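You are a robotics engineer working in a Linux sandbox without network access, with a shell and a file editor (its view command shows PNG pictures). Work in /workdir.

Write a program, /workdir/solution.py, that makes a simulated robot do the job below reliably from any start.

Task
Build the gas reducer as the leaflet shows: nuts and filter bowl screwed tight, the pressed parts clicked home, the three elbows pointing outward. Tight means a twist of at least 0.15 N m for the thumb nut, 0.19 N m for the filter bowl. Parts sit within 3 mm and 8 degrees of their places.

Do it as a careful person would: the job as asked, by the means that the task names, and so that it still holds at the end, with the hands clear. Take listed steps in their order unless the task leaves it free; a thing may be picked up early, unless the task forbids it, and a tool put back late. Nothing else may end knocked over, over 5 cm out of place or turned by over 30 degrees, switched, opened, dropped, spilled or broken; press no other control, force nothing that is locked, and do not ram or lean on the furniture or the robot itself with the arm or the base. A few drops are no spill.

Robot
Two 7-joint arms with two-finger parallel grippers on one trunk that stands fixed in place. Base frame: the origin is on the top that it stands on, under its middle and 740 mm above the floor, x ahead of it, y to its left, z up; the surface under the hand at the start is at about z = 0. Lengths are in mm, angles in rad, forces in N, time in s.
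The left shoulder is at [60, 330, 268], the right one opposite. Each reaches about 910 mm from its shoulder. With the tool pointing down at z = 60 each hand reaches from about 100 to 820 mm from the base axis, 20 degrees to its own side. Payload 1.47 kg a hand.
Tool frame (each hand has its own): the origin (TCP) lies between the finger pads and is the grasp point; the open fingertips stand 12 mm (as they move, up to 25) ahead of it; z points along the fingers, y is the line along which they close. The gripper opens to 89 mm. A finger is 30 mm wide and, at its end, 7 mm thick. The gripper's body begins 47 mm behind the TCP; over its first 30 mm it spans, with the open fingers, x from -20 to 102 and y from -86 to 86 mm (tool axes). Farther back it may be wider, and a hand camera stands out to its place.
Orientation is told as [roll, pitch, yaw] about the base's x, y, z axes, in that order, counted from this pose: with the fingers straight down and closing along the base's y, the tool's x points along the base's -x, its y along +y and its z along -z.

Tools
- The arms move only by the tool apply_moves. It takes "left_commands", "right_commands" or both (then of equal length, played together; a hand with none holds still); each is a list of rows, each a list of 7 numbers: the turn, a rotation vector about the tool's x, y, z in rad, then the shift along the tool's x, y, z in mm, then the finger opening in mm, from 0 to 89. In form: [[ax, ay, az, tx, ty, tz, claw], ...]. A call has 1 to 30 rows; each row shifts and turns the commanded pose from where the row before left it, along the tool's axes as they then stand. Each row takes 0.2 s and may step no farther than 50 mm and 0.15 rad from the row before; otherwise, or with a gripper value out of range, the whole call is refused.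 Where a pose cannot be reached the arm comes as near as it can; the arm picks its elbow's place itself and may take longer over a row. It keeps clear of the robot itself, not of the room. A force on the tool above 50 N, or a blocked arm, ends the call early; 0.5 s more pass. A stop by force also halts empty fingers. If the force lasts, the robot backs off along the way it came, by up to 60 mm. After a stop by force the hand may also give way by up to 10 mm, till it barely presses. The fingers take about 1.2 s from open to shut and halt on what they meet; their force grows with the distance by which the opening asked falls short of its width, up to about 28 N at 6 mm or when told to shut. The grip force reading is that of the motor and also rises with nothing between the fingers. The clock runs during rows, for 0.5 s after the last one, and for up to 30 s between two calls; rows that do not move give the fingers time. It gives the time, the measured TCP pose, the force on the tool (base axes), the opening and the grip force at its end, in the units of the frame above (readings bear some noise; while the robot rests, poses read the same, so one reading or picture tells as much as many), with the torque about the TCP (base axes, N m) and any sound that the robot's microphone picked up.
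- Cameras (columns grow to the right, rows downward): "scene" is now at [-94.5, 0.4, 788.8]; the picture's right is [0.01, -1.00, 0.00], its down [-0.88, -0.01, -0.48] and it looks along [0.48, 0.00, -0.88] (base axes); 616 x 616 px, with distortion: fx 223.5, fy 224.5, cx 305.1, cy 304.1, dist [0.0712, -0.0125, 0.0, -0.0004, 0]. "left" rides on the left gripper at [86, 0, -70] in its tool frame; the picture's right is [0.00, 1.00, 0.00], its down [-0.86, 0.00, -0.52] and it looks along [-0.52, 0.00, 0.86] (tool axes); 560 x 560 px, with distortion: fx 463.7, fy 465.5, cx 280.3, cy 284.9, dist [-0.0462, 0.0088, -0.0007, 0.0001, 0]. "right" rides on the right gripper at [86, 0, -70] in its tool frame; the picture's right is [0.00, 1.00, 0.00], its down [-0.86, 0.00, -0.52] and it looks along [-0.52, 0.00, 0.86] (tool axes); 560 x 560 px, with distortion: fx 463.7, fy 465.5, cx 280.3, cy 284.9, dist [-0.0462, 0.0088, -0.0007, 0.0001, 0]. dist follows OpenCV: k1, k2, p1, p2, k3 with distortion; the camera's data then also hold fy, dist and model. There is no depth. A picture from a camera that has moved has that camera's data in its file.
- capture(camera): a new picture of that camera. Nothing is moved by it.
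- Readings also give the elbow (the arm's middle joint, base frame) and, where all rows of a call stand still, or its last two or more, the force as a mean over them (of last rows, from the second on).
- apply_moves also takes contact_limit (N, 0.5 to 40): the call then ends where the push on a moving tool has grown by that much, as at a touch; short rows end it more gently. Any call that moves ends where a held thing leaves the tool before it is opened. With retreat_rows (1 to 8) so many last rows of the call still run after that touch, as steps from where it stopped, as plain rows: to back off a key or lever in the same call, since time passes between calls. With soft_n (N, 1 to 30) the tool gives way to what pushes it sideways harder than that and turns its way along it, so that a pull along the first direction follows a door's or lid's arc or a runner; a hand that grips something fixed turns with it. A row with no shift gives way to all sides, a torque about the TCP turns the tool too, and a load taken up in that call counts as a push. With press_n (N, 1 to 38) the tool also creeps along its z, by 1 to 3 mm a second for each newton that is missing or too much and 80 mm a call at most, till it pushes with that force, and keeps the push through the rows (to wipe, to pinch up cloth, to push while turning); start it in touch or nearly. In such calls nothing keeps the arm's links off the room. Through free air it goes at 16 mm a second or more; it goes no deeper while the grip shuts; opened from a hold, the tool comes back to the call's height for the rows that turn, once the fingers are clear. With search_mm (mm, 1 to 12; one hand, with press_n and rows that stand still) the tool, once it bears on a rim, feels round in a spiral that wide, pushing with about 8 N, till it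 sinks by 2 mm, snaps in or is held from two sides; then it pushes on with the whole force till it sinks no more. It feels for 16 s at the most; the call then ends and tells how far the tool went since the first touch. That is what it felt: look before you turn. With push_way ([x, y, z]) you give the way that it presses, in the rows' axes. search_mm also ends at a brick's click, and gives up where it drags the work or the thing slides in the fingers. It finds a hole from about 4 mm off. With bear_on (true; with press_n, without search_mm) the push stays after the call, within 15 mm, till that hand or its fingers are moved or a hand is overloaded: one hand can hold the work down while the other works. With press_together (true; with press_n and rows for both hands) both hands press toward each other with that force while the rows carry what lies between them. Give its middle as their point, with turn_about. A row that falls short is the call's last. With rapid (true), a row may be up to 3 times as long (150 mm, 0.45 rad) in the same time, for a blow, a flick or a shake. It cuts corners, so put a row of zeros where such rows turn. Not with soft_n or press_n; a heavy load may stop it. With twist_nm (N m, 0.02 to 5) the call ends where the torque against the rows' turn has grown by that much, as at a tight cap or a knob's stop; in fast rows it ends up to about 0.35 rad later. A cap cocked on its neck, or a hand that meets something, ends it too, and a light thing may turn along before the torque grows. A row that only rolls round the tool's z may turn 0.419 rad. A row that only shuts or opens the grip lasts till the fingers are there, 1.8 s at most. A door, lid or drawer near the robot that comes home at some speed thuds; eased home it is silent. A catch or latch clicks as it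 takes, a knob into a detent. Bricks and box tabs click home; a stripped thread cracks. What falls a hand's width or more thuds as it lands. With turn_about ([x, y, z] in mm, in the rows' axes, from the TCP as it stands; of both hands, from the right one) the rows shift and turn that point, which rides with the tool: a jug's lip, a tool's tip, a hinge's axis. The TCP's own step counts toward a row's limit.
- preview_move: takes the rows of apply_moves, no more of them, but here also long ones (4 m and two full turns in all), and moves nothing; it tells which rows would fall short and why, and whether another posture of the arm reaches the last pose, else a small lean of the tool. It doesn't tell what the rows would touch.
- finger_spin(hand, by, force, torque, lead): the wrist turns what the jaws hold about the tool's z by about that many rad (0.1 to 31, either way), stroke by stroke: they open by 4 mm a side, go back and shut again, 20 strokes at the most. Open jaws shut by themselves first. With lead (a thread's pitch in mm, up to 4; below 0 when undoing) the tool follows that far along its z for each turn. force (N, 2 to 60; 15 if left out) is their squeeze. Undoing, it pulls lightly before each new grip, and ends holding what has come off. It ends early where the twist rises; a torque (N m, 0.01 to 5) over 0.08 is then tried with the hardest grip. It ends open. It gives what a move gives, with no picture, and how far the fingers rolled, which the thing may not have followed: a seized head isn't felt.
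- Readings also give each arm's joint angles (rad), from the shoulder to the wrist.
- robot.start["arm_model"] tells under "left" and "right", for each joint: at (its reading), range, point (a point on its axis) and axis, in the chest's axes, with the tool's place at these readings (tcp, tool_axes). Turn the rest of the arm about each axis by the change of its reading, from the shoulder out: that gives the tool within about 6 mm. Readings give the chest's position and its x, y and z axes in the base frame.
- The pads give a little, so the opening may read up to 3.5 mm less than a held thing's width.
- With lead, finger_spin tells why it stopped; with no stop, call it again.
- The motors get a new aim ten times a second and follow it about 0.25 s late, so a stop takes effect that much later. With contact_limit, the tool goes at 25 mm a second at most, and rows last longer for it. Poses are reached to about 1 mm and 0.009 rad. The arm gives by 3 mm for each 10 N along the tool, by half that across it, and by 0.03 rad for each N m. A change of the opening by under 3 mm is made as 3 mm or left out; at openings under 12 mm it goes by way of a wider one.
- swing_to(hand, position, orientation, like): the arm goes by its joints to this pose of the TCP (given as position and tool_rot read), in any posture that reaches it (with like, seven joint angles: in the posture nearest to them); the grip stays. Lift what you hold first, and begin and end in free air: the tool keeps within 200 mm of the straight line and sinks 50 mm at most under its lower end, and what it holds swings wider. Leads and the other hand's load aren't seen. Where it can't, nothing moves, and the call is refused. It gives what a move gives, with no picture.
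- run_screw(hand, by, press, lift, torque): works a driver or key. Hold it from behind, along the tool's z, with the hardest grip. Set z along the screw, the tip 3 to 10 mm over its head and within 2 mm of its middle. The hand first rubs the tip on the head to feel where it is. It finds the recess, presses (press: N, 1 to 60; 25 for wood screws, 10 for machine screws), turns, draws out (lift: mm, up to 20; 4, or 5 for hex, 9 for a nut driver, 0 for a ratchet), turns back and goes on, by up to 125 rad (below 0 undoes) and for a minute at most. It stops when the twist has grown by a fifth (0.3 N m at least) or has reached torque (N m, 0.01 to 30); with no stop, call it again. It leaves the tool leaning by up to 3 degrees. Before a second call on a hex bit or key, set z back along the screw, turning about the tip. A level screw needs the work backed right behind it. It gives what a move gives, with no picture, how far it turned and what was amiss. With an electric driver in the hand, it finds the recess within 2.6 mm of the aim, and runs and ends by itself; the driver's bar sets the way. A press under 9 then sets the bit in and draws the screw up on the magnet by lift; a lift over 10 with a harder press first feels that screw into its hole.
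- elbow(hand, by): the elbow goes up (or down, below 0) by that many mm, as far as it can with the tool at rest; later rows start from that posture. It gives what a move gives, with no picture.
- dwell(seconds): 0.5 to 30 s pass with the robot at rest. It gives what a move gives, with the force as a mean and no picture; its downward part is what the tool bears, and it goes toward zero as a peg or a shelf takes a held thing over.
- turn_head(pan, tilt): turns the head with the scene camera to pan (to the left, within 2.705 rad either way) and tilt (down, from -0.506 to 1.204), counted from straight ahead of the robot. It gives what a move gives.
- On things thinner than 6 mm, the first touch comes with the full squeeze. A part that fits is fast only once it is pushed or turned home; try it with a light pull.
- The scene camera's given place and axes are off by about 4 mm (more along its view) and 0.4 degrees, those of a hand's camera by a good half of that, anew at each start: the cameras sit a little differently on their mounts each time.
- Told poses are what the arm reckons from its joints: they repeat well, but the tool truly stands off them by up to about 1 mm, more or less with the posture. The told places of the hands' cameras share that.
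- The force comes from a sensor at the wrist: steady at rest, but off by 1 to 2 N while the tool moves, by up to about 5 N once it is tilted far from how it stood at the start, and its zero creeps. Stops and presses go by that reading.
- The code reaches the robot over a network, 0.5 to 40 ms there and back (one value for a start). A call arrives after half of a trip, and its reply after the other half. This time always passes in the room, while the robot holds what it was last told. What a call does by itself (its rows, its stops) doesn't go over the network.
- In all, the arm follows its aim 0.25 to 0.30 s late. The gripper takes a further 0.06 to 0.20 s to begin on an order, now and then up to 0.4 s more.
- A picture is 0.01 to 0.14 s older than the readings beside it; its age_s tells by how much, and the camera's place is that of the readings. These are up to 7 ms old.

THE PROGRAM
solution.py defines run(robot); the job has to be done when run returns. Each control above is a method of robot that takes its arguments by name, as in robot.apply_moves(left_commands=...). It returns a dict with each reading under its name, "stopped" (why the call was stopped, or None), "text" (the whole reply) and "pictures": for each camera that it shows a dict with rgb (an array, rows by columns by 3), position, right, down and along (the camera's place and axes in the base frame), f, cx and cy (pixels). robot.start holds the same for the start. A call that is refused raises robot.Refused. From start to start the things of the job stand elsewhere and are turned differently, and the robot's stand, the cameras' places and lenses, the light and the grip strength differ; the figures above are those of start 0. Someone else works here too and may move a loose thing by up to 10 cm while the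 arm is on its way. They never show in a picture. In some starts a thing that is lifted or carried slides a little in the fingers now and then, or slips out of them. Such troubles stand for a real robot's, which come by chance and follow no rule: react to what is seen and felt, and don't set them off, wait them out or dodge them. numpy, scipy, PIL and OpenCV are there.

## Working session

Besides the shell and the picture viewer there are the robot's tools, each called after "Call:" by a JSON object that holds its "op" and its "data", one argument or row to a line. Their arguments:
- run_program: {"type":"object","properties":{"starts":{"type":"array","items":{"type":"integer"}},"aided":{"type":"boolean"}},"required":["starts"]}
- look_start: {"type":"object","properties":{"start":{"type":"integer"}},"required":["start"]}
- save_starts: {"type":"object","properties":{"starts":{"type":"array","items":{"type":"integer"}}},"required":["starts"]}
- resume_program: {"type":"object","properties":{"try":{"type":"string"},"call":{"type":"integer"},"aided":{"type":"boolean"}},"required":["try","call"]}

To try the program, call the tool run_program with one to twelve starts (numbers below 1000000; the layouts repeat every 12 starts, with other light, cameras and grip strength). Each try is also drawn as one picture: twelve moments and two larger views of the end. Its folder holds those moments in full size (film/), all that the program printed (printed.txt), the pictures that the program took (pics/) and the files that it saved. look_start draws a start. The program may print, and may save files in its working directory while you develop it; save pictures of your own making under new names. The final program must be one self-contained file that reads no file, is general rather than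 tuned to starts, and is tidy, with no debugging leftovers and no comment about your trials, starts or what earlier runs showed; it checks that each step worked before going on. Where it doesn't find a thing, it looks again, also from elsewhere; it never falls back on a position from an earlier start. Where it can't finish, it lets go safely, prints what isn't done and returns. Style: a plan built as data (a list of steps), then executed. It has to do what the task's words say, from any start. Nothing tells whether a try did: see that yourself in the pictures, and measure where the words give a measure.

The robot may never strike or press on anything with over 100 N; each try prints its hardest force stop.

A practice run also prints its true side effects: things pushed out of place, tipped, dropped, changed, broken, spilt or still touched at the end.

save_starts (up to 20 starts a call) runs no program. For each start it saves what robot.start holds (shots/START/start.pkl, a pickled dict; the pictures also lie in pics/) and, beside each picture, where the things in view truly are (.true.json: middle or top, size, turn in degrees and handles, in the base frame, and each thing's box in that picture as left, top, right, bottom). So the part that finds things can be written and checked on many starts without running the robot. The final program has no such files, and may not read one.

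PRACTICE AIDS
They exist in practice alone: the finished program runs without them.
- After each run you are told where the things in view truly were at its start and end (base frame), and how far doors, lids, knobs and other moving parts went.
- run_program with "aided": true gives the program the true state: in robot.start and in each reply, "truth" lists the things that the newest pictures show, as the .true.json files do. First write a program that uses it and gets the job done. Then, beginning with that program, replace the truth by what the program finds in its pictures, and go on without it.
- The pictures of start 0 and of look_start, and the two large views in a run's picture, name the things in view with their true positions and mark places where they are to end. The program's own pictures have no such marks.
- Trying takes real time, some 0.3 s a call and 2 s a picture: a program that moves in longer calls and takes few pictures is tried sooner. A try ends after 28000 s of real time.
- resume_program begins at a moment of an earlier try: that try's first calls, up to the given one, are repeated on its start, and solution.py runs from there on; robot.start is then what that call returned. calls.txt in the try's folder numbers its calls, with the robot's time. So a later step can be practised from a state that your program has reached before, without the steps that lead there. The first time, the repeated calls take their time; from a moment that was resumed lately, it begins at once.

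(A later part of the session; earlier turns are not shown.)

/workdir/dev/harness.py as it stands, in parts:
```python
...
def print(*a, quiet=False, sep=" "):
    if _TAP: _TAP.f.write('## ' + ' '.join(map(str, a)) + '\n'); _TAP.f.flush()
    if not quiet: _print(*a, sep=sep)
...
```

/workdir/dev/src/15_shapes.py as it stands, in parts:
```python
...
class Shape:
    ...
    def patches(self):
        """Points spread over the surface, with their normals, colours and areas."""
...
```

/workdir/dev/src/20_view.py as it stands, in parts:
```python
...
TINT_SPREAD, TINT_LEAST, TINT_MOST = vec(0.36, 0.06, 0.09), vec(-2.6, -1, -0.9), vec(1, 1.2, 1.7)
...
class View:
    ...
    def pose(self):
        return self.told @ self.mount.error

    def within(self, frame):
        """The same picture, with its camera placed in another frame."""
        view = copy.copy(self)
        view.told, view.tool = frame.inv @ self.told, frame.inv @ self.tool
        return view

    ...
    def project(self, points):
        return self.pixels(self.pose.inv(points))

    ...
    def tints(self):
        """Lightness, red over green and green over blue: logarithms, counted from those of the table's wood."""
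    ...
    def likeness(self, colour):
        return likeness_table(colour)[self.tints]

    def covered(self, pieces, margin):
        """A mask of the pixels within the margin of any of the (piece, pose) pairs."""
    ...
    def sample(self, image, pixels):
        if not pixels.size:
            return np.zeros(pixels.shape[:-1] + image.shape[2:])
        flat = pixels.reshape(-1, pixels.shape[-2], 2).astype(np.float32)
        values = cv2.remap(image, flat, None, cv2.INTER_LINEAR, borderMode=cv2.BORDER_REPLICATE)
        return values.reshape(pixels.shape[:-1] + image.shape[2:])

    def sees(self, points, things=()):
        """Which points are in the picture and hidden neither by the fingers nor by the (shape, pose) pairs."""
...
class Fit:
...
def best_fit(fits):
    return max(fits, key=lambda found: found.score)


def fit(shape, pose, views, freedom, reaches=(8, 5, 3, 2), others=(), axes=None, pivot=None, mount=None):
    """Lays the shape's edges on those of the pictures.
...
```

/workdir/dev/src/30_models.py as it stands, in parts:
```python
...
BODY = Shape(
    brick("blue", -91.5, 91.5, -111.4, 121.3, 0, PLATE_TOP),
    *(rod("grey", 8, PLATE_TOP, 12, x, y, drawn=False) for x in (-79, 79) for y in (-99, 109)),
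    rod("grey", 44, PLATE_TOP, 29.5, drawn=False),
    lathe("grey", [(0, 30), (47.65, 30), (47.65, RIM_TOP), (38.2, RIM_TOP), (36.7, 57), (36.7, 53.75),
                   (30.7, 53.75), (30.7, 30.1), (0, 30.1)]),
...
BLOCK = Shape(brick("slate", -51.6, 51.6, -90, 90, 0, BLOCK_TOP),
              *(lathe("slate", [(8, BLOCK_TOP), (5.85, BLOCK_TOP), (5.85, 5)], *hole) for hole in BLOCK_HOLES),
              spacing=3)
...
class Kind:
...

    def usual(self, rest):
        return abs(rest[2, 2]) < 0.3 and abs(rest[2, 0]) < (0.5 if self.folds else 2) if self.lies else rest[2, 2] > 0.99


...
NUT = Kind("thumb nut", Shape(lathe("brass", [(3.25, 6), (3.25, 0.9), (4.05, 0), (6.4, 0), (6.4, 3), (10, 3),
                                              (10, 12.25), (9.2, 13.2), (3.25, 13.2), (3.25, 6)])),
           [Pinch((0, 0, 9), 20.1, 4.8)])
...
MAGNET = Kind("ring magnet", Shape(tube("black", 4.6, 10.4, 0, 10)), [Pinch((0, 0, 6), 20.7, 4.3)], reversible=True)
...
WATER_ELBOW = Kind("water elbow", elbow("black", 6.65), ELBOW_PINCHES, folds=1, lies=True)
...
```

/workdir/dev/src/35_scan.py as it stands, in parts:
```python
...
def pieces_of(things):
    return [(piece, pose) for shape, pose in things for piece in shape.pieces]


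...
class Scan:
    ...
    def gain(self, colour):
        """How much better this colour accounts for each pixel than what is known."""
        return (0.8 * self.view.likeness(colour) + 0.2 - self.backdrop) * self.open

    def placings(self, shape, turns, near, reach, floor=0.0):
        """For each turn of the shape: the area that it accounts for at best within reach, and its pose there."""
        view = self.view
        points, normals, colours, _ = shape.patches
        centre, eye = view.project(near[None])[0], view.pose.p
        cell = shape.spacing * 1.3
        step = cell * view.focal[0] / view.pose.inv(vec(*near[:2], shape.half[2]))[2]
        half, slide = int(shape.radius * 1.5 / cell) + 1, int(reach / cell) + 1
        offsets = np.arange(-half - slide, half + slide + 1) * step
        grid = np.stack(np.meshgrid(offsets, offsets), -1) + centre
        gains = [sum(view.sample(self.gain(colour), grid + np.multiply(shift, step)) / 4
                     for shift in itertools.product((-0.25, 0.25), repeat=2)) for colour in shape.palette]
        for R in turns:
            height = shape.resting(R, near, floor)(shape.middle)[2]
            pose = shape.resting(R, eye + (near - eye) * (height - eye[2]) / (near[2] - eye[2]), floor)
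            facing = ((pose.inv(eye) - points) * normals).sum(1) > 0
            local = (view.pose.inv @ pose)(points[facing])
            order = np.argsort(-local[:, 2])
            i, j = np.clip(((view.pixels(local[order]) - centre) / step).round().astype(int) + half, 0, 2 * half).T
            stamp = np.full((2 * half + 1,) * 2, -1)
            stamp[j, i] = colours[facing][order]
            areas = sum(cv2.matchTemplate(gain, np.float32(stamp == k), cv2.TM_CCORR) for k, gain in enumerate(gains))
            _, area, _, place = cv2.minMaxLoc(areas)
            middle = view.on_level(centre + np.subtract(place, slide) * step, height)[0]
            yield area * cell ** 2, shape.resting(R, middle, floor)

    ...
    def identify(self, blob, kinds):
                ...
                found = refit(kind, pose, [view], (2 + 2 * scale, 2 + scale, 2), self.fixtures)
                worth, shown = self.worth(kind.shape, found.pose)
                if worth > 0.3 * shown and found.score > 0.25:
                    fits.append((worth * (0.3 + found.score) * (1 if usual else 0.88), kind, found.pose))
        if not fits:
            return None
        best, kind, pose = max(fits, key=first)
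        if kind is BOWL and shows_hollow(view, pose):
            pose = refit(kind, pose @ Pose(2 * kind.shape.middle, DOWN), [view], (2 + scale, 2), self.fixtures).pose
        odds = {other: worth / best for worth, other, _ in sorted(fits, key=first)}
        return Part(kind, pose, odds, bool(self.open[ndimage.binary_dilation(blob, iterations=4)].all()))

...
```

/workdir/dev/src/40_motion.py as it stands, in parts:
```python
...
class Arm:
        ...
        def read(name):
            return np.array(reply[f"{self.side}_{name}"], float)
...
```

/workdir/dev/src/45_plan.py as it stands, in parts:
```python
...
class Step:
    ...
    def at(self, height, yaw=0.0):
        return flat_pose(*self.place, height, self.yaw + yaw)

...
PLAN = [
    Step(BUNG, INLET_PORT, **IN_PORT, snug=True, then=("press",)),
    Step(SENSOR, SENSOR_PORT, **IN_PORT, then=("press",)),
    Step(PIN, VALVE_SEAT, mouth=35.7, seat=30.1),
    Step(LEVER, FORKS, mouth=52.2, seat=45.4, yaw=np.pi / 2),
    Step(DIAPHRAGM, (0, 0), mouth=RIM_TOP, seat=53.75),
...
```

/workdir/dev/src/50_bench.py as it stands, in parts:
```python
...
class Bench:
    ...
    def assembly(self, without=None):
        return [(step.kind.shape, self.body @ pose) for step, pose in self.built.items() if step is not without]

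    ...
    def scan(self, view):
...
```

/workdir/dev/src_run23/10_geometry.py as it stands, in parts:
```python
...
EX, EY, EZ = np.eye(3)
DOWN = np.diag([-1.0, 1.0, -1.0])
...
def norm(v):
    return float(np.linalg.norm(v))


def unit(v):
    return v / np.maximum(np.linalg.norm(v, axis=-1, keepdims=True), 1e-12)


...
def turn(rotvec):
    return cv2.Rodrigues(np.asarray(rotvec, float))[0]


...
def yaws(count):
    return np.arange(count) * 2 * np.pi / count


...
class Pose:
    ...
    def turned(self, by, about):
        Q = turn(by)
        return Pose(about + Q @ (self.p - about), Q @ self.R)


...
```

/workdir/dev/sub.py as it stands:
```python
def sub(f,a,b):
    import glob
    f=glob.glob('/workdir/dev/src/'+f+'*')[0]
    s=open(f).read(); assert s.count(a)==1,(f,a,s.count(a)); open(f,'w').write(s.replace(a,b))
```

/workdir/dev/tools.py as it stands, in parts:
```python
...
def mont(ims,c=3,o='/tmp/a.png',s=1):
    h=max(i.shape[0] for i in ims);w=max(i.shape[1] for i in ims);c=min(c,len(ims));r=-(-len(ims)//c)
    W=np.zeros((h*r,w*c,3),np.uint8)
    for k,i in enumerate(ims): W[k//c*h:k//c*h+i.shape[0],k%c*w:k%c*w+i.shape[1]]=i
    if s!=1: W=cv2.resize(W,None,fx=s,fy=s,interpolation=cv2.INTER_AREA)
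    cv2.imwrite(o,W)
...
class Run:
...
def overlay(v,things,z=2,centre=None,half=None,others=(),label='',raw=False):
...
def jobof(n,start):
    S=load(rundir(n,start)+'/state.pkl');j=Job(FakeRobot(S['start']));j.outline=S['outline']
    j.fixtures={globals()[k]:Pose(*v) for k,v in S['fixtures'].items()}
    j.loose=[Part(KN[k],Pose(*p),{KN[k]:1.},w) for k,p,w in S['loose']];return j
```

View /tmp/a.png

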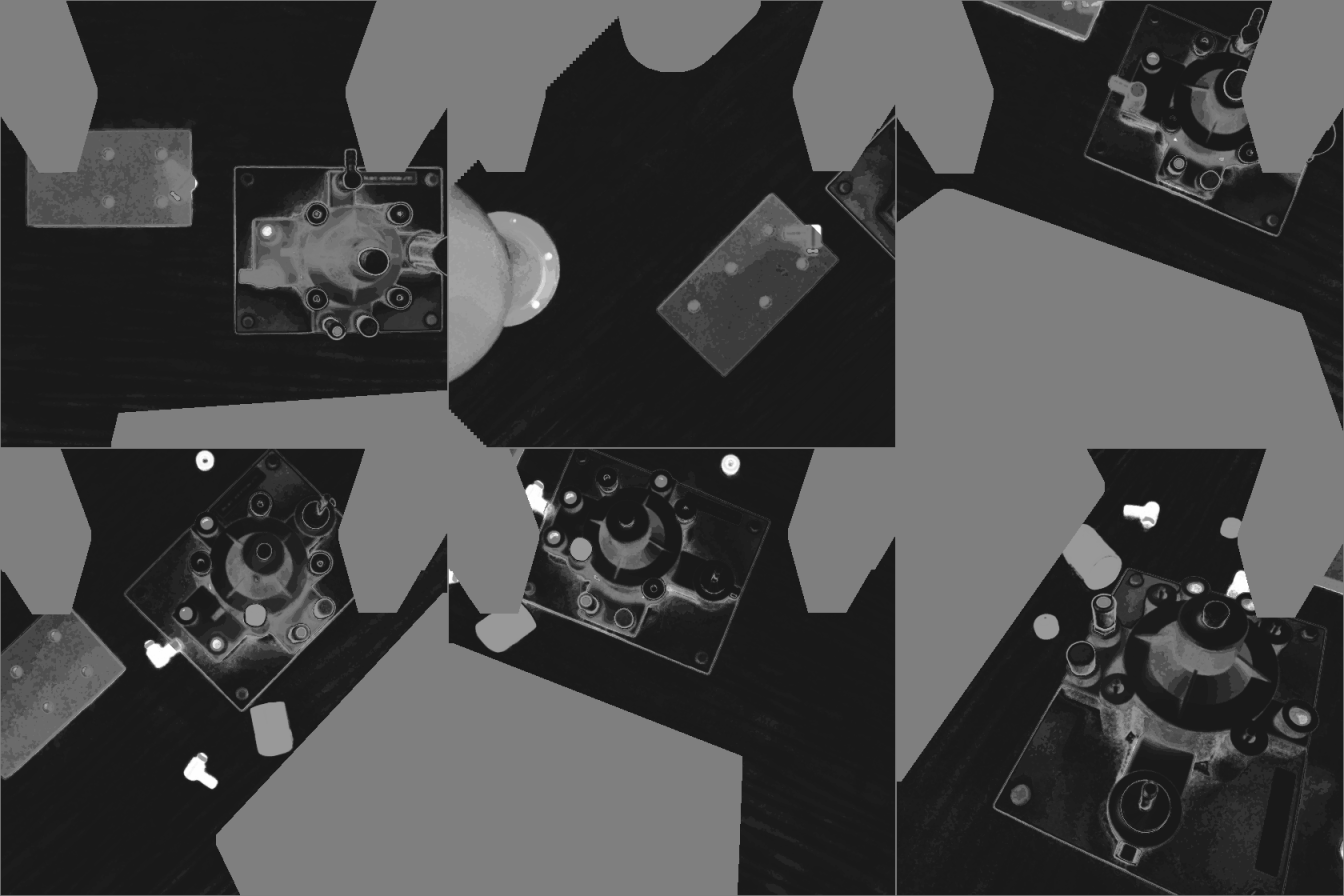

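```bash
cd /workdir && python3 - <<'EOF'
exec(open('/workdir/dev/sub.py').read())
sub('35','''    def placings(self, shape''','''    def marks(self, colour):
        """Like gain, but black counts on the grey fixtures too, where it is clearly darker than what is round it."""
        if colour != "black":
            return self.gain(colour)
        view = self.view
        lightness = TINT_LEAST[0] + view.tints[0] * TINT_SPREAD[0] / 3
        around = np.minimum(ndimage.grey_closing(lightness, int(30 * view.focal[0] / view.pose.p[2])), -0.3)
        known = view.covered([entry for entry in pieces_of(self.fixtures) if entry[0].colour == colour], 3)
        dark = view.likeness(colour) * np.clip((around - lightness) / 0.45, 0, 1)
        return np.float32(np.maximum(self.gain(colour), (1.8 * dark - 0.8) * (self.open & ~known)))

    def placings(self, shape''')
f='/workdir/dev/src/35_scan.py'
s=open(f).read().rstrip('\n')+'''


def any_turns(kind):
    """Turns, evenly spread, that cover every way in which the part can lean."""
    tilts = [turn(EZ * yaw) @ turn(EY * lean) for lean in np.linspace(0, np.pi, 9)
             for yaw in yaws(max(1, round(16 * np.sin(lean))))]
    spins = yaws(16)[:16 // kind.folds if kind.folds else 1]
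    return [R @ turn(EZ * spin) for R in tilts for spin in spins if R[2, 2] > -0.1 or not kind.reversible]


def fit_any_way(kind, centre, views, marks, others):
    """The fit of a part that lies near the centre; marks holds each view's map for each of the part's colours."""
    shape = kind.shape
    stride = len(shape.patches[0]) // 250 + 1
    points, normals, colours, areas = (array[::stride] for array in shape.patches)
    places = centre + np.array(list(itertools.product(np.linspace(-0.35, 0.35, 5), repeat=3))) * shape.radius
    pixels, hits = [view.project(places) for view in views], []
    for R in any_turns(kind):
        worth = np.zeros(len(places))
        for view, maps, there in zip(views, marks, pixels):
            shown = areas * (normals @ R.T @ unit(view.pose.p - centre))
            front = shown > 0
            stamp = view.project(centre + (points[front] - shape.weight_centre) @ R.T) - view.project(centre)
            x, y = np.clip((there[:, None] + stamp).round(), 0, view.size - 1).astype(int).transpose(2, 0, 1)
            worth += maps[colours[front], y, x] @ shown[front]
        hits.append((worth.max(), Pose(places[worth.argmax()] - R @ shape.weight_centre, R)))
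    freedom = (3, 3, 3, 0.2, 0.2, 0.2)
    fits = [fit(shape, pose, views, freedom, (6, 3, 2), others) for _, pose in sorted(hits, key=first)[-24:]]
    poses = [found.pose for found in sorted(fits, key=lambda found: found.score)[-3:]]
    poses += [kind.turned_over(pose) for pose in poses if not kind.reversible]
    return best_fit(fit(shape, pose, views, freedom, (5, 3, 2, 2), others) for pose in poses)


def find_fallen(kind, scans):
    """The best fit, in pictures from several sides, of a part that has fallen onto one of their fixtures."""
    shape, fixtures, views = kind.shape, scans[0].fixtures, [scan.view for scan in scans]
    marks = [np.array([scan.marks(colour) for colour in shape.palette]) for scan in scans]
    tops = np.vstack([pose(stand.patches[0][stand.patches[1][:, 2] > 0.5]) for stand, pose in fixtures])
    cells = np.vstack([tops + EZ * height for height in (shape.half.min(), shape.half.max())])
    cells = np.unique((cells / 4).round(), axis=0) * 4
    votes, voters = np.zeros((2, len(cells)))
    for view, maps in zip(views, marks):
        blurred = cv2.GaussianBlur(maps.max(0), (0, 0), 0.2 * shape.radius * view.focal[0] / view.pose.p[2])
        seen = view.sees(cells, fixtures)
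        votes, voters = votes + seen * view.sample(blurred, view.project(cells)), voters + seen
    votes, fits = votes / (voters + 1), [Fit(Pose(), 0.0, 0.0)]
    while len(fits) < 7 and votes.max() > 0.2 and fits[-1].score < 0.65:
        centre = cells[votes.argmax()]
        votes[np.linalg.norm(cells - centre, axis=1) < shape.radius] = 0
        found = fit_any_way(kind, centre, views, marks, fixtures)
        plain = found.shown > 12 * shape.radius
        fits.append(found if plain else fits[0])
        dbg('fallen', centre, found.pose(shape.middle), found.pose.R[2], round(found.score, 2), round(found.shown / shape.radius))
    return best_fit(fits)


'''
open(f,'w').write(s)
sub('30','''    def usual(self, rest):''','''    def turned_over(self, pose):
        return pose.turned(pose.R[:, 0] * np.pi, pose(self.shape.middle))

    def usual(self, rest):''')
sub('35','pose @ Pose(2 * kind.shape.middle, DOWN)','kind.turned_over(pose)')
EOF
python3 - <<'EOF'
exec(open('/workdir/dev/tools.py').read())
def dbg(*a): print(*a)
ims=[]
for (n,s,k,idx,kind,stand) in ((30,51,18,(150,153),WATER_ELBOW,BLOCK),(30,69,11,(112,113,114),NUT,BODY),(30,69,11,(112,113,114),MAGNET,BODY)):
    r=Run(n,s); j=jobof(n,s); j.links=lambda v:[]; j.built={d:d.at(d.seat) for d in PLAN[:k]}
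    V=[]
    for i in idx:
        v=r.view(i); f=fit(stand,j.fixtures[stand],[v],(3,3,.7,0,0,.01),(8,5,3,2),j.assembly()); V.append(v.within(f.pose@j.fixtures[stand].inv))
    t=time.time(); f=find_fallen(kind,[j.scan(v) for v in V]); print(kind.name,f.score,time.time()-t)
    ims+=[overlay(v,[(kind.shape,f.pose)],3,f.pose(kind.shape.middle),50) for v in V[:2]]
mont(ims,6)
EOF
```

```text
fallen [268. -76.  32.] [269.75 -76.86  23.12] [-0.05  1.   -0.01] 0.85 21
water elbow 0.8480542101705554 3.0356853008270264
fallen [372.  64.  68.] [374.02  63.54  75.78] [-0.56 -0.06 -0.83] 0.83 98
thumb nut 0.8279416520700086 2.884484052658081
fallen [324.  20.  32.] [322.77  20.48  29.34] [-1.   -0.   -0.09] 0.7 10
fallen [272. 100.  40.] [272.81 101.21  37.93] [-0.96 -0.05  0.26] 0.56 23
fallen [368.  20.  40.] [366.75  20.85  32.75] [-1.    0.01  0.07] 0.57 18
fallen [384. 128.  40.] [387.01 124.57  42.9 ] [-1.   -0.    0.02] 0.45 15
fallen [416.  84.  72.] [414.27  83.88  68.32] [-1.    0.01 -0.05] 0.41 42
fallen [ 236. -148.   24.] [ 236.14 -148.19   28.49] [-0.94 -0.03  0.33] 0.35 15
ring magnet 0.5672306650618775 9.78849482536316
```

View /tmp/a.png

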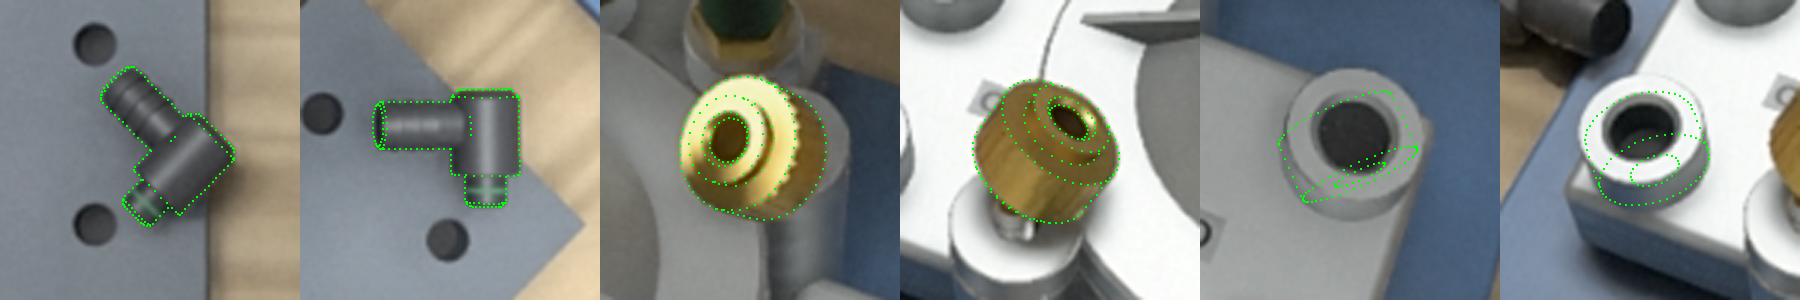

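```bash
cd /workdir && ls dev dev/src && wc -l dev/src/*.py && cat dev/src/00_head.py dev/src/10_geometry.py dev/src/45_plan.py dev/src/50_bench.py
```

```text
dev:
base0.py
build.sh
cal0.pkl
cal0z.pkl
dry.py
dryrests.py
e1.py
e10.py
e11.py
e12.py
e2.py
e3.py
e4.py
e5.py
e6.py
e7.py
e8.py
e9.py
fitbody.py
fitparts.py
flips.py
harness.py
holds.py
holdset.py
measures.py
mkstate.py
mont.py
pickset.py
presses.py
remeasure.py
sec.sh
src
src_run23
sub.py
testscan.py
tools.py

dev/src:
00_head.py
10_geometry.py
15_shapes.py
20_view.py
30_models.py
35_scan.py
40_motion.py
45_plan.py
50_bench.py
60_job.py
70_build.py
    13 dev/src/00_head.py
    98 dev/src/10_geometry.py
   160 dev/src/15_shapes.py
   243 dev/src/20_view.py
   145 dev/src/30_models.py
   266 dev/src/35_scan.py
   337 dev/src/40_motion.py
    53 dev/src/45_plan.py
   230 dev/src/50_bench.py
   392 dev/src/60_job.py
   308 dev/src/70_build.py
  2245 total
"""Builds the gas reducer as its leaflet shows."""

import copy
import itertools
from dataclasses import dataclass, field
from functools import cached_property, lru_cache, partial

import cv2
import numpy as np
from scipy import ndimage
from scipy.spatial import ConvexHull, cKDTree
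from scipy.spatial.transform import Rotation

# ---------------------------------------------------------------- geometry

EX, EY, EZ = np.eye(3)
DOWN = np.diag([-1.0, 1.0, -1.0])


def first(entry):
    return entry[0]


def vec(*values):
    return np.array(values, float)


def norm(v):
    return float(np.linalg.norm(v))


def unit(v):
    return v / np.maximum(np.linalg.norm(v, axis=-1, keepdims=True), 1e-12)


def wrap(angle, period=2 * np.pi):
    return (angle + period / 2) % period - period / 2


def turn(rotvec):
    return cv2.Rodrigues(np.asarray(rotvec, float))[0]


def rotvec(R):
    return Rotation.from_matrix(R).as_rotvec()


def angle_between(a, b):
    return float(np.arccos(np.clip(unit(a) @ unit(b), -1, 1)))


def heading(v):
    return float(np.arctan2(v[1], v[0]))


def toward(angle):
    return vec(np.cos(angle), np.sin(angle), 0)


def yaws(count):
    return np.arange(count) * 2 * np.pi / count


def swing(a, b):
    """The shortest turn that takes direction a to direction b."""
    return turn(unit(np.cross(a, b)) * angle_between(a, b))


def attitude(yaw, tilt=0.0):
    """Tool axes; a positive tilt raises the camera's side of the hand."""
    return turn(EZ * yaw) @ turn(EY * tilt) @ DOWN


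class Pose:
    def __init__(self, p=(0, 0, 0), R=None):
        self.p = np.array(p, float)
        self.R = np.eye(3) if R is None else np.array(R, float)

    def __call__(self, points):
        return np.asarray(points, float) @ self.R.T + self.p

    def __matmul__(self, other):
        return Pose(self(other.p), self.R @ other.R)

    @property
    def inv(self):
        return Pose(-self.R.T @ self.p, self.R.T)

    @property
    def axis(self):
        return self.R[:, 2]

    @property
    def yaw(self):
        return heading(self.R[:, 1]) - np.pi / 2

    def shifted(self, by):
        return Pose(self.p + by, self.R)

    def raised(self, by):
        return self.shifted(EZ * by)

    def turned(self, by, about):
        Q = turn(by)
        return Pose(about + Q @ (self.p - about), Q @ self.R)


def flat_pose(x, y, z=0.0, yaw=0.0):
    return Pose((x, y, z), turn(EZ * yaw))


# ---------------------------------------------------------------- the plan

@dataclass(eq=False)
class Step:
    """A part, its place on the body and what is done to it once it is set in. Heights are those of its underside."""
    kind: Kind
    place: tuple
    mouth: float  # where it first meets its guide on the way down
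    seat: float  # where it is home
    proud: float = 0.0  # how far above its seat it stands when it is only set in
    snug: bool = False  # whether it has to be pushed even so far
    leeway: float = 1.3  # how much too high it may be felt without a search for the way in
    then: tuple = ()
    yaw: float = 0.0
    pitch: float = 0.0
    torque: float = 0.0

    def at(self, height, yaw=0.0):
        return flat_pose(*self.place, height, self.yaw + yaw)

    def admits(self, pose):
        """Whether a part in this pose is set in as it should be."""
        off, folds = pose.p - self.at(self.seat).p, 0 if "point" in self.then else self.kind.folds
        twist = abs(wrap(pose.yaw - self.yaw, 2 * np.pi / folds)) * self.kind.shape.radius if folds else 0
        return (norm(off[:2]) < 2.5 and -3 < off[2] < self.proud + 2.8 + 2 * self.snug and twist < 3
                and pose.axis[2] > np.cos(0.12))


ATTEMPTS = 5  # at each step
TORQUE_MARGIN = 1.5
UPRIGHT_ONLY = (PIN, COVER, NUT, CAP)  # set in with the fingers straight down
IN_PORT = dict(mouth=PORT_TOP, seat=PORT_TOP - 9, proud=1.5)

PLAN = [
    Step(BUNG, INLET_PORT, **IN_PORT, snug=True, then=("press",)),
    Step(SENSOR, SENSOR_PORT, **IN_PORT, then=("press",)),
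    Step(PIN, VALVE_SEAT, mouth=35.7, seat=30.1),
    Step(LEVER, FORKS, mouth=52.2, seat=45.4, yaw=np.pi / 2),
    Step(DIAPHRAGM, (0, 0), mouth=RIM_TOP, seat=53.75),
    Step(SPRING, (0, 0), mouth=75.75, seat=57.75),
    Step(SPRING_SEAT, (0, 0), mouth=87.45, seat=82.45),
    Step(COVER, (0, 0), mouth=72.0, seat=59.2),
    *(Step(NUT, stud, mouth=72.0, seat=65.5, proud=5.8, leeway=-3, then=("screw",), pitch=1.0, torque=0.15)
      for stud in STUDS),
    Step(CAP, (0, 0), mouth=112.2, seat=103.1, proud=1.7, then=("press",)),
    Step(ELEMENT, FILTER_POST, mouth=75.5, seat=37.8),
    Step(MAGNET, FILTER_POST, mouth=75.5, seat=63.8),
    Step(BOWL, FILTER_POST, mouth=37.8, seat=32.0, proud=4.3, leeway=4, then=("screw",), pitch=1.5, torque=0.19),
    Step(GAS_ELBOW, GAS_PORT, **IN_PORT, then=("point", "press"), yaw=np.pi),
    *(Step(WATER_ELBOW, port, **IN_PORT, then=("point", "press"), yaw=-np.pi / 2) for port in WATER_PORTS),
]


# ---------------------------------------------------------------- looking round

class Bench:
    """Both arms, and what their cameras have found on the table."""

    def __init__(self, robot):
        self.robot = robot
        self.arms = [Arm(robot, side) for side in ("left", "right")]
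        self.busy = list(self.arms)
        self.trunk = [(HEAD_POLE, Pose())] + [(FOOT_ZONE, Pose(arm.chain.foot)) for arm in self.arms]
        self.outline = None
        self.fixtures = {}
        self.loose = []
        self.built = {}  # step: the pose of its part on the body
        self.tried = []  # the (arm, tool pose) pairs already used for the step in work

    @property
    def body(self):
        return self.fixtures[BODY]

    def assembly(self, without=None):
        return [(step.kind.shape, self.body @ pose) for step, pose in self.built.items() if step is not without]

    def things(self, without=None):
        return [*self.trunk, *self.fixtures.items(), *self.assembly(without),
                *(part.thing for part in self.loose if part is not without)]

    def withdraw(self, arm):
        """Lifts the hand, and what it holds, till there is room round it."""
        outline, things = arm.outline(), self.things()
        for rise in range(0, 121, 10):
            balls = placed(outline, arm.aim.raised(rise))
            if lowest(balls) > TRAVEL_HEIGHT - 3 and clearance(balls, things) > 8:
                break
        if rise:
            arm.rise(rise, rest=2)

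    def park(self, arm):
        self.withdraw(arm)
        for radius, bearing, height in ((430, 0.75, 330), (380, 0.6, 300), (480, 1.0, 280)):
            path = arm.route(arm.chain.from_polar((radius, bearing * arm.sign, height, 0, 0, np.pi)), self.things())
            if path:
                arm.travel(path, rest=0)
                arm.tidy_elbow()
                self.busy = [other for other in self.busy if other is not arm]
                return
            outward = unit((arm.aim.p - arm.chain.foot) * (1, 1, 0)) * np.clip(450 - arm.chain.polar(arm.aim)[0], -60, 60)
            path = arm.way_back(self.things()) or straight(arm.aim, arm.aim.raised(50).shifted(outward))
            arm.send(arm.rows(path) + arm.still(2), contact_limit=8)
            if arm.pose.p[2] > 200:
                arm.tidy_elbow()
        raise Trouble(f"the {arm.side} arm finds no way to its side")

    def use(self, arm):
        for other in self.busy:
            if other is not arm:
                self.park(other)
        self.busy = [arm]

    def go(self, arm, goal, then=()):
        self.use(arm)
        path = arm.route(goal, self.things(), then, tries=2)
        if path:
            self.tried.append((arm, goal))
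            arm.travel(path)
        return bool(path)

    def staleness(self, arm, pose):
        """A price for doing once more what has been tried already."""
        return sum(6 * np.exp(-(norm(pose.p - old.p) / 50) ** 2 - (norm(pose.R - old.R) / 1.3) ** 2)
                   for other, old in self.tried if other is arm)

    def effort(self, arm, pose):
        """A rough price for bringing this arm to the pose."""
        radius = norm((pose((0, 0, -190)) - arm.chain.foot)[:2])
        roll = arm.chain.polar(pose)[5] - np.pi
        return (max(0, 290 - radius, radius - 540) / 100) ** 2 + (roll / 2.4) ** 4 + sum(arm.chain.crowding([pose])) / 15

    def watch(self, point, distance, tilts=(0.0, 0.3, -0.3), along=None, arms=None, without=None):
        """A picture of the point from the handiest viewpoint, if possible looking along the given heading."""
        things = self.things(without)
        options = []
        for arm, yaw, (rank, tilt) in itertools.product(arms or self.arms, yaws(16), enumerate(tilts)):
            goal = viewpoint(point, distance, yaw, tilt)
            price = self.effort(arm, goal) + self.staleness(arm, goal) + rank
            price += (arm not in self.busy) * 0.8 + abs(wrap(yaw - arm.pose.yaw)) / 6
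            if along:
                price += 3 * min(abs(wrap(yaw - wanted)) for wanted in along)
            options.append((price, arm, goal))
        for _, arm, goal in sorted(options, key=first):
            balls = placed(hand_balls(89), goal)
            if lowest(balls) < TRAVEL_HEIGHT or clearance(balls, things) < 12 or not arm.chain.reaches(goal, things):
                continue
            if any(shape.hides(pose.inv(goal(LENS_PLACE)), pose.inv([point]))[0] for shape, pose in things):
                continue
            arm.claw = 89.0
            if self.go(arm, goal):
                return arm.look()
        return None

    def links(self, view):
        return [link for arm in self.arms for link in arm.links(with_hand=arm.mount is not view.mount)]

    def find_fixtures(self):
        """Finds the table, the body, the leaflet and the parts plate with the head's camera."""
        for arm in self.busy:
            self.park(arm)
        for pan in (None, 0.0, 0.5, -0.5):
            if pan is not None:
                self.robot.turn_head(pan=pan, tilt=1.0)
            view = View(self.robot.capture(camera="scene")["pictures"]["scene"], Mount())
            self.outline, self.fixtures = table_outline(view), {}
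            for shape, rows in ((BODY, (220, 420)), (LEAFLET, (480, 660)), (BLOCK, (220, 420))):
                if self.outline is not None:
                    scan = Scan(view, self.outline, self.things() + self.links(view))
                    found = scan.locate(shape, [vec(x, y, shape.half[2]) for x in rows for y in range(-500, 501, 200)])
                    dbg('fixture', found.pose.p, round(found.pose.yaw, 2), round(found.score, 2))
                    if found.score > 0.45:
                        self.fixtures[shape] = found.pose
            if len(self.fixtures) == 3:
                return
        if BODY not in self.fixtures or LEAFLET not in self.fixtures:
            raise Trouble("the reducer's body and its leaflet are not both in sight")

    def calibrate(self, arm):
        """Learns how the hand's camera sits, and where the body is, from pictures of it; returns these."""
        ahead = heading(self.body.p - arm.chain.foot) + np.pi
        views = [self.watch(self.body((0, 0, RIM_TOP)), distance, tilts, [ahead + roll], [arm])
                 for distance, roll, tilts in ((200, 1.6, (0, 0.2)), (300, 0, (LENS_TILT, 0.3, 0)),
                                               (200, -1.6, (-0.2, 0, 0.2)))]
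        views = sorted(filter(None, views), key=lambda view: view.pose.p[2])
        if len(views) < 2:
            raise Trouble(f"the {arm.side} camera cannot be brought over the body")
        turns = [turn(EZ * yaw) @ self.body.R for yaw in np.linspace(-0.1, 0.1, 9)]
        scan = Scan(views[-1], self.outline, self.trunk)
        pose = max(scan.placings(BODY, turns, self.body(BODY.middle), 40), key=first)[1]
        pose = fit(BODY, pose, views[-1:], (10, 10, 0, 0, 0, 0.05), (10, 6, 3)).pose
        for reaches in ((12, 8, 5, 3, 2, 2), (24, 18, 12, 8, 5, 3, 2, 2)):
            arm.mount.error = Pose()
            found = fit(BODY, pose, views, (5, 5, 0.4, 0, 0, 0.03), reaches, mount=arm.mount)
            dbg('calibrate', arm.side, found.pose.p, round(found.score, 2), arm.mount.error.p)
            if found.score > 0.55:
                shift = (found.pose.p - self.body.p) * (1, 1, 0)
                self.fixtures = {shape: pose.shifted(shift) for shape, pose in self.fixtures.items()}
                self.fixtures[BODY] = found.pose
                return views
        raise Trouble(f"the body does not show clearly to the {arm.side} camera")

    def scan(self, view):
        if BLOCK in self.fixtures and view.sees(self.fixtures[BLOCK](BLOCK.corners)).mean() > 0.6:
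            found = fit(BLOCK, self.fixtures[BLOCK], [view], (5, 5, 0, 0, 0, 0.03), (12, 6, 3))
            if found.score > 0.5:
                self.fixtures[BLOCK] = found.pose
        screens = [(HEAD_POLE, Pose()), *self.links(view), (LEAFLET, self.fixtures[LEAFLET])]
        stands = [(shape, pose) for shape, pose in self.fixtures.items() if shape is not LEAFLET]
        return Scan(view, self.outline, screens, stands + self.assembly())

    def take_in(self, view):
        """Brings the list of loose parts up to date with a picture, and returns the parts wholly shown in it."""
        scan = self.scan(view)
        fresh = [part for part in scan.parts(KINDS) if not self.behind_leaflet(part.middle[None])[0]]
        whole = [part for part in fresh if part.whole]
        self.loose = whole + [part for part in self.loose if not any(map(part.overlaps, whole))
                              and not scan.shows(part.pose(part.kind.shape.balls[:, :3])).all()]
        self.loose += [part for part in fresh if not any(map(part.overlaps, self.loose))]
        dbg('seen', *(f'{p.kind.name}{p.middle[:2].round()}{p.pose.axis[2]:.0f}{"" if p.whole else "?"}' for p in fresh))
        return [part for part in fresh if part in self.loose]

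    def behind_leaflet(self, points):
        x, y, _ = self.fixtures[LEAFLET].inv(points).T
        return (x > -5) & (np.abs(y) < 225)

    def survey(self, near, reach, enough):
        """Looks the table over from above, from near a point outward, until enough() or all of it is seen."""
        corner, a, _, b = self.outline
        u, v = (np.linspace(0.03, 0.97, int(norm(side - corner) / 20)) for side in (a, b))
        cells = (corner + u[:, None, None] * (a - corner) + v[:, None] * (b - corner)).reshape(-1, 2)
        cells = np.c_[cells, np.full(len(cells), 15.0)]
        ranges = np.array([np.linalg.norm(cells - pose.p, axis=1) for _, pose in self.trunk])
        cells = cells[(ranges.min(0) > 95) & (ranges[1:].min(0) < 760) & (cells[:, 0] > 0) & ~self.behind_leaflet(cells)
                      & (np.linalg.norm(cells - self.body.p, axis=1) > 90)]
        nearness, unseen = 1 / (1 + (np.linalg.norm(cells - near, axis=1) / reach) ** 4), np.ones(len(cells))
        close = np.linalg.norm(cells[::3, None, :2] - cells[:, :2], axis=2) < 190
        for _ in range(18):
            if enough() or (close @ unseen).max() < 8:
                return
            weights = nearness * unseen ** 2
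            handy = 1 + 2.0 * (cells[::3, 1] * self.busy[0].sign > -60 if self.busy else 0)
            around = close[np.argmax(close @ weights * handy)]
            target = cells[np.linalg.norm(cells - np.average(cells[around], 0, weights[around]), axis=1).argmin()]
            view = self.watch(target, 400, (LENS_TILT, 0.3, 0.0))
            unseen[around] *= 0.4
            if view:
                self.take_in(view)
                unseen[self.scan(view).shows(cells, margin=22)] = 0

    def inspect(self, part):
        """Looks at a part closely; returns the picture and what shows in it."""
        lengthwise = [heading(part.pose.axis), heading(-part.pose.axis)] if abs(part.pose.axis[2]) < 0.5 else None
        for distance in (205, 270):
            view = self.watch(part.middle, distance, along=None if part.kind.folds else lengthwise, without=part)
            if view:
                self.loose = [other for other in self.loose if other is not part]
                return view, self.take_in(view)
        return None, []

    def find(self, kind, near):
        """A loose part of this kind, freshly seen from close by."""
        tried = []

        def suspects():
            parts = [part for part in self.loose if part.odds.get(kind, 0) > 0.6
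                     and sum(norm(part.middle - spot) < 15 for spot in tried) < 1 + (part.kind is kind)]
            return sorted(parts, key=lambda part: (-part.odds[kind], not part.whole, norm(part.middle - near)))

        for _ in range(8):
            self.survey(near, 130, suspects)
            if not suspects():
                break
            suspect = suspects()[0]
            near = suspect.middle
            tried.append(near)
            view, parts = self.inspect(suspect)
            for part in parts:
                if part.kind is kind and norm(part.middle - near) < 25:
                    part.view = view
                    return part
        raise Trouble(f"no {kind.name} is to be seen")
```

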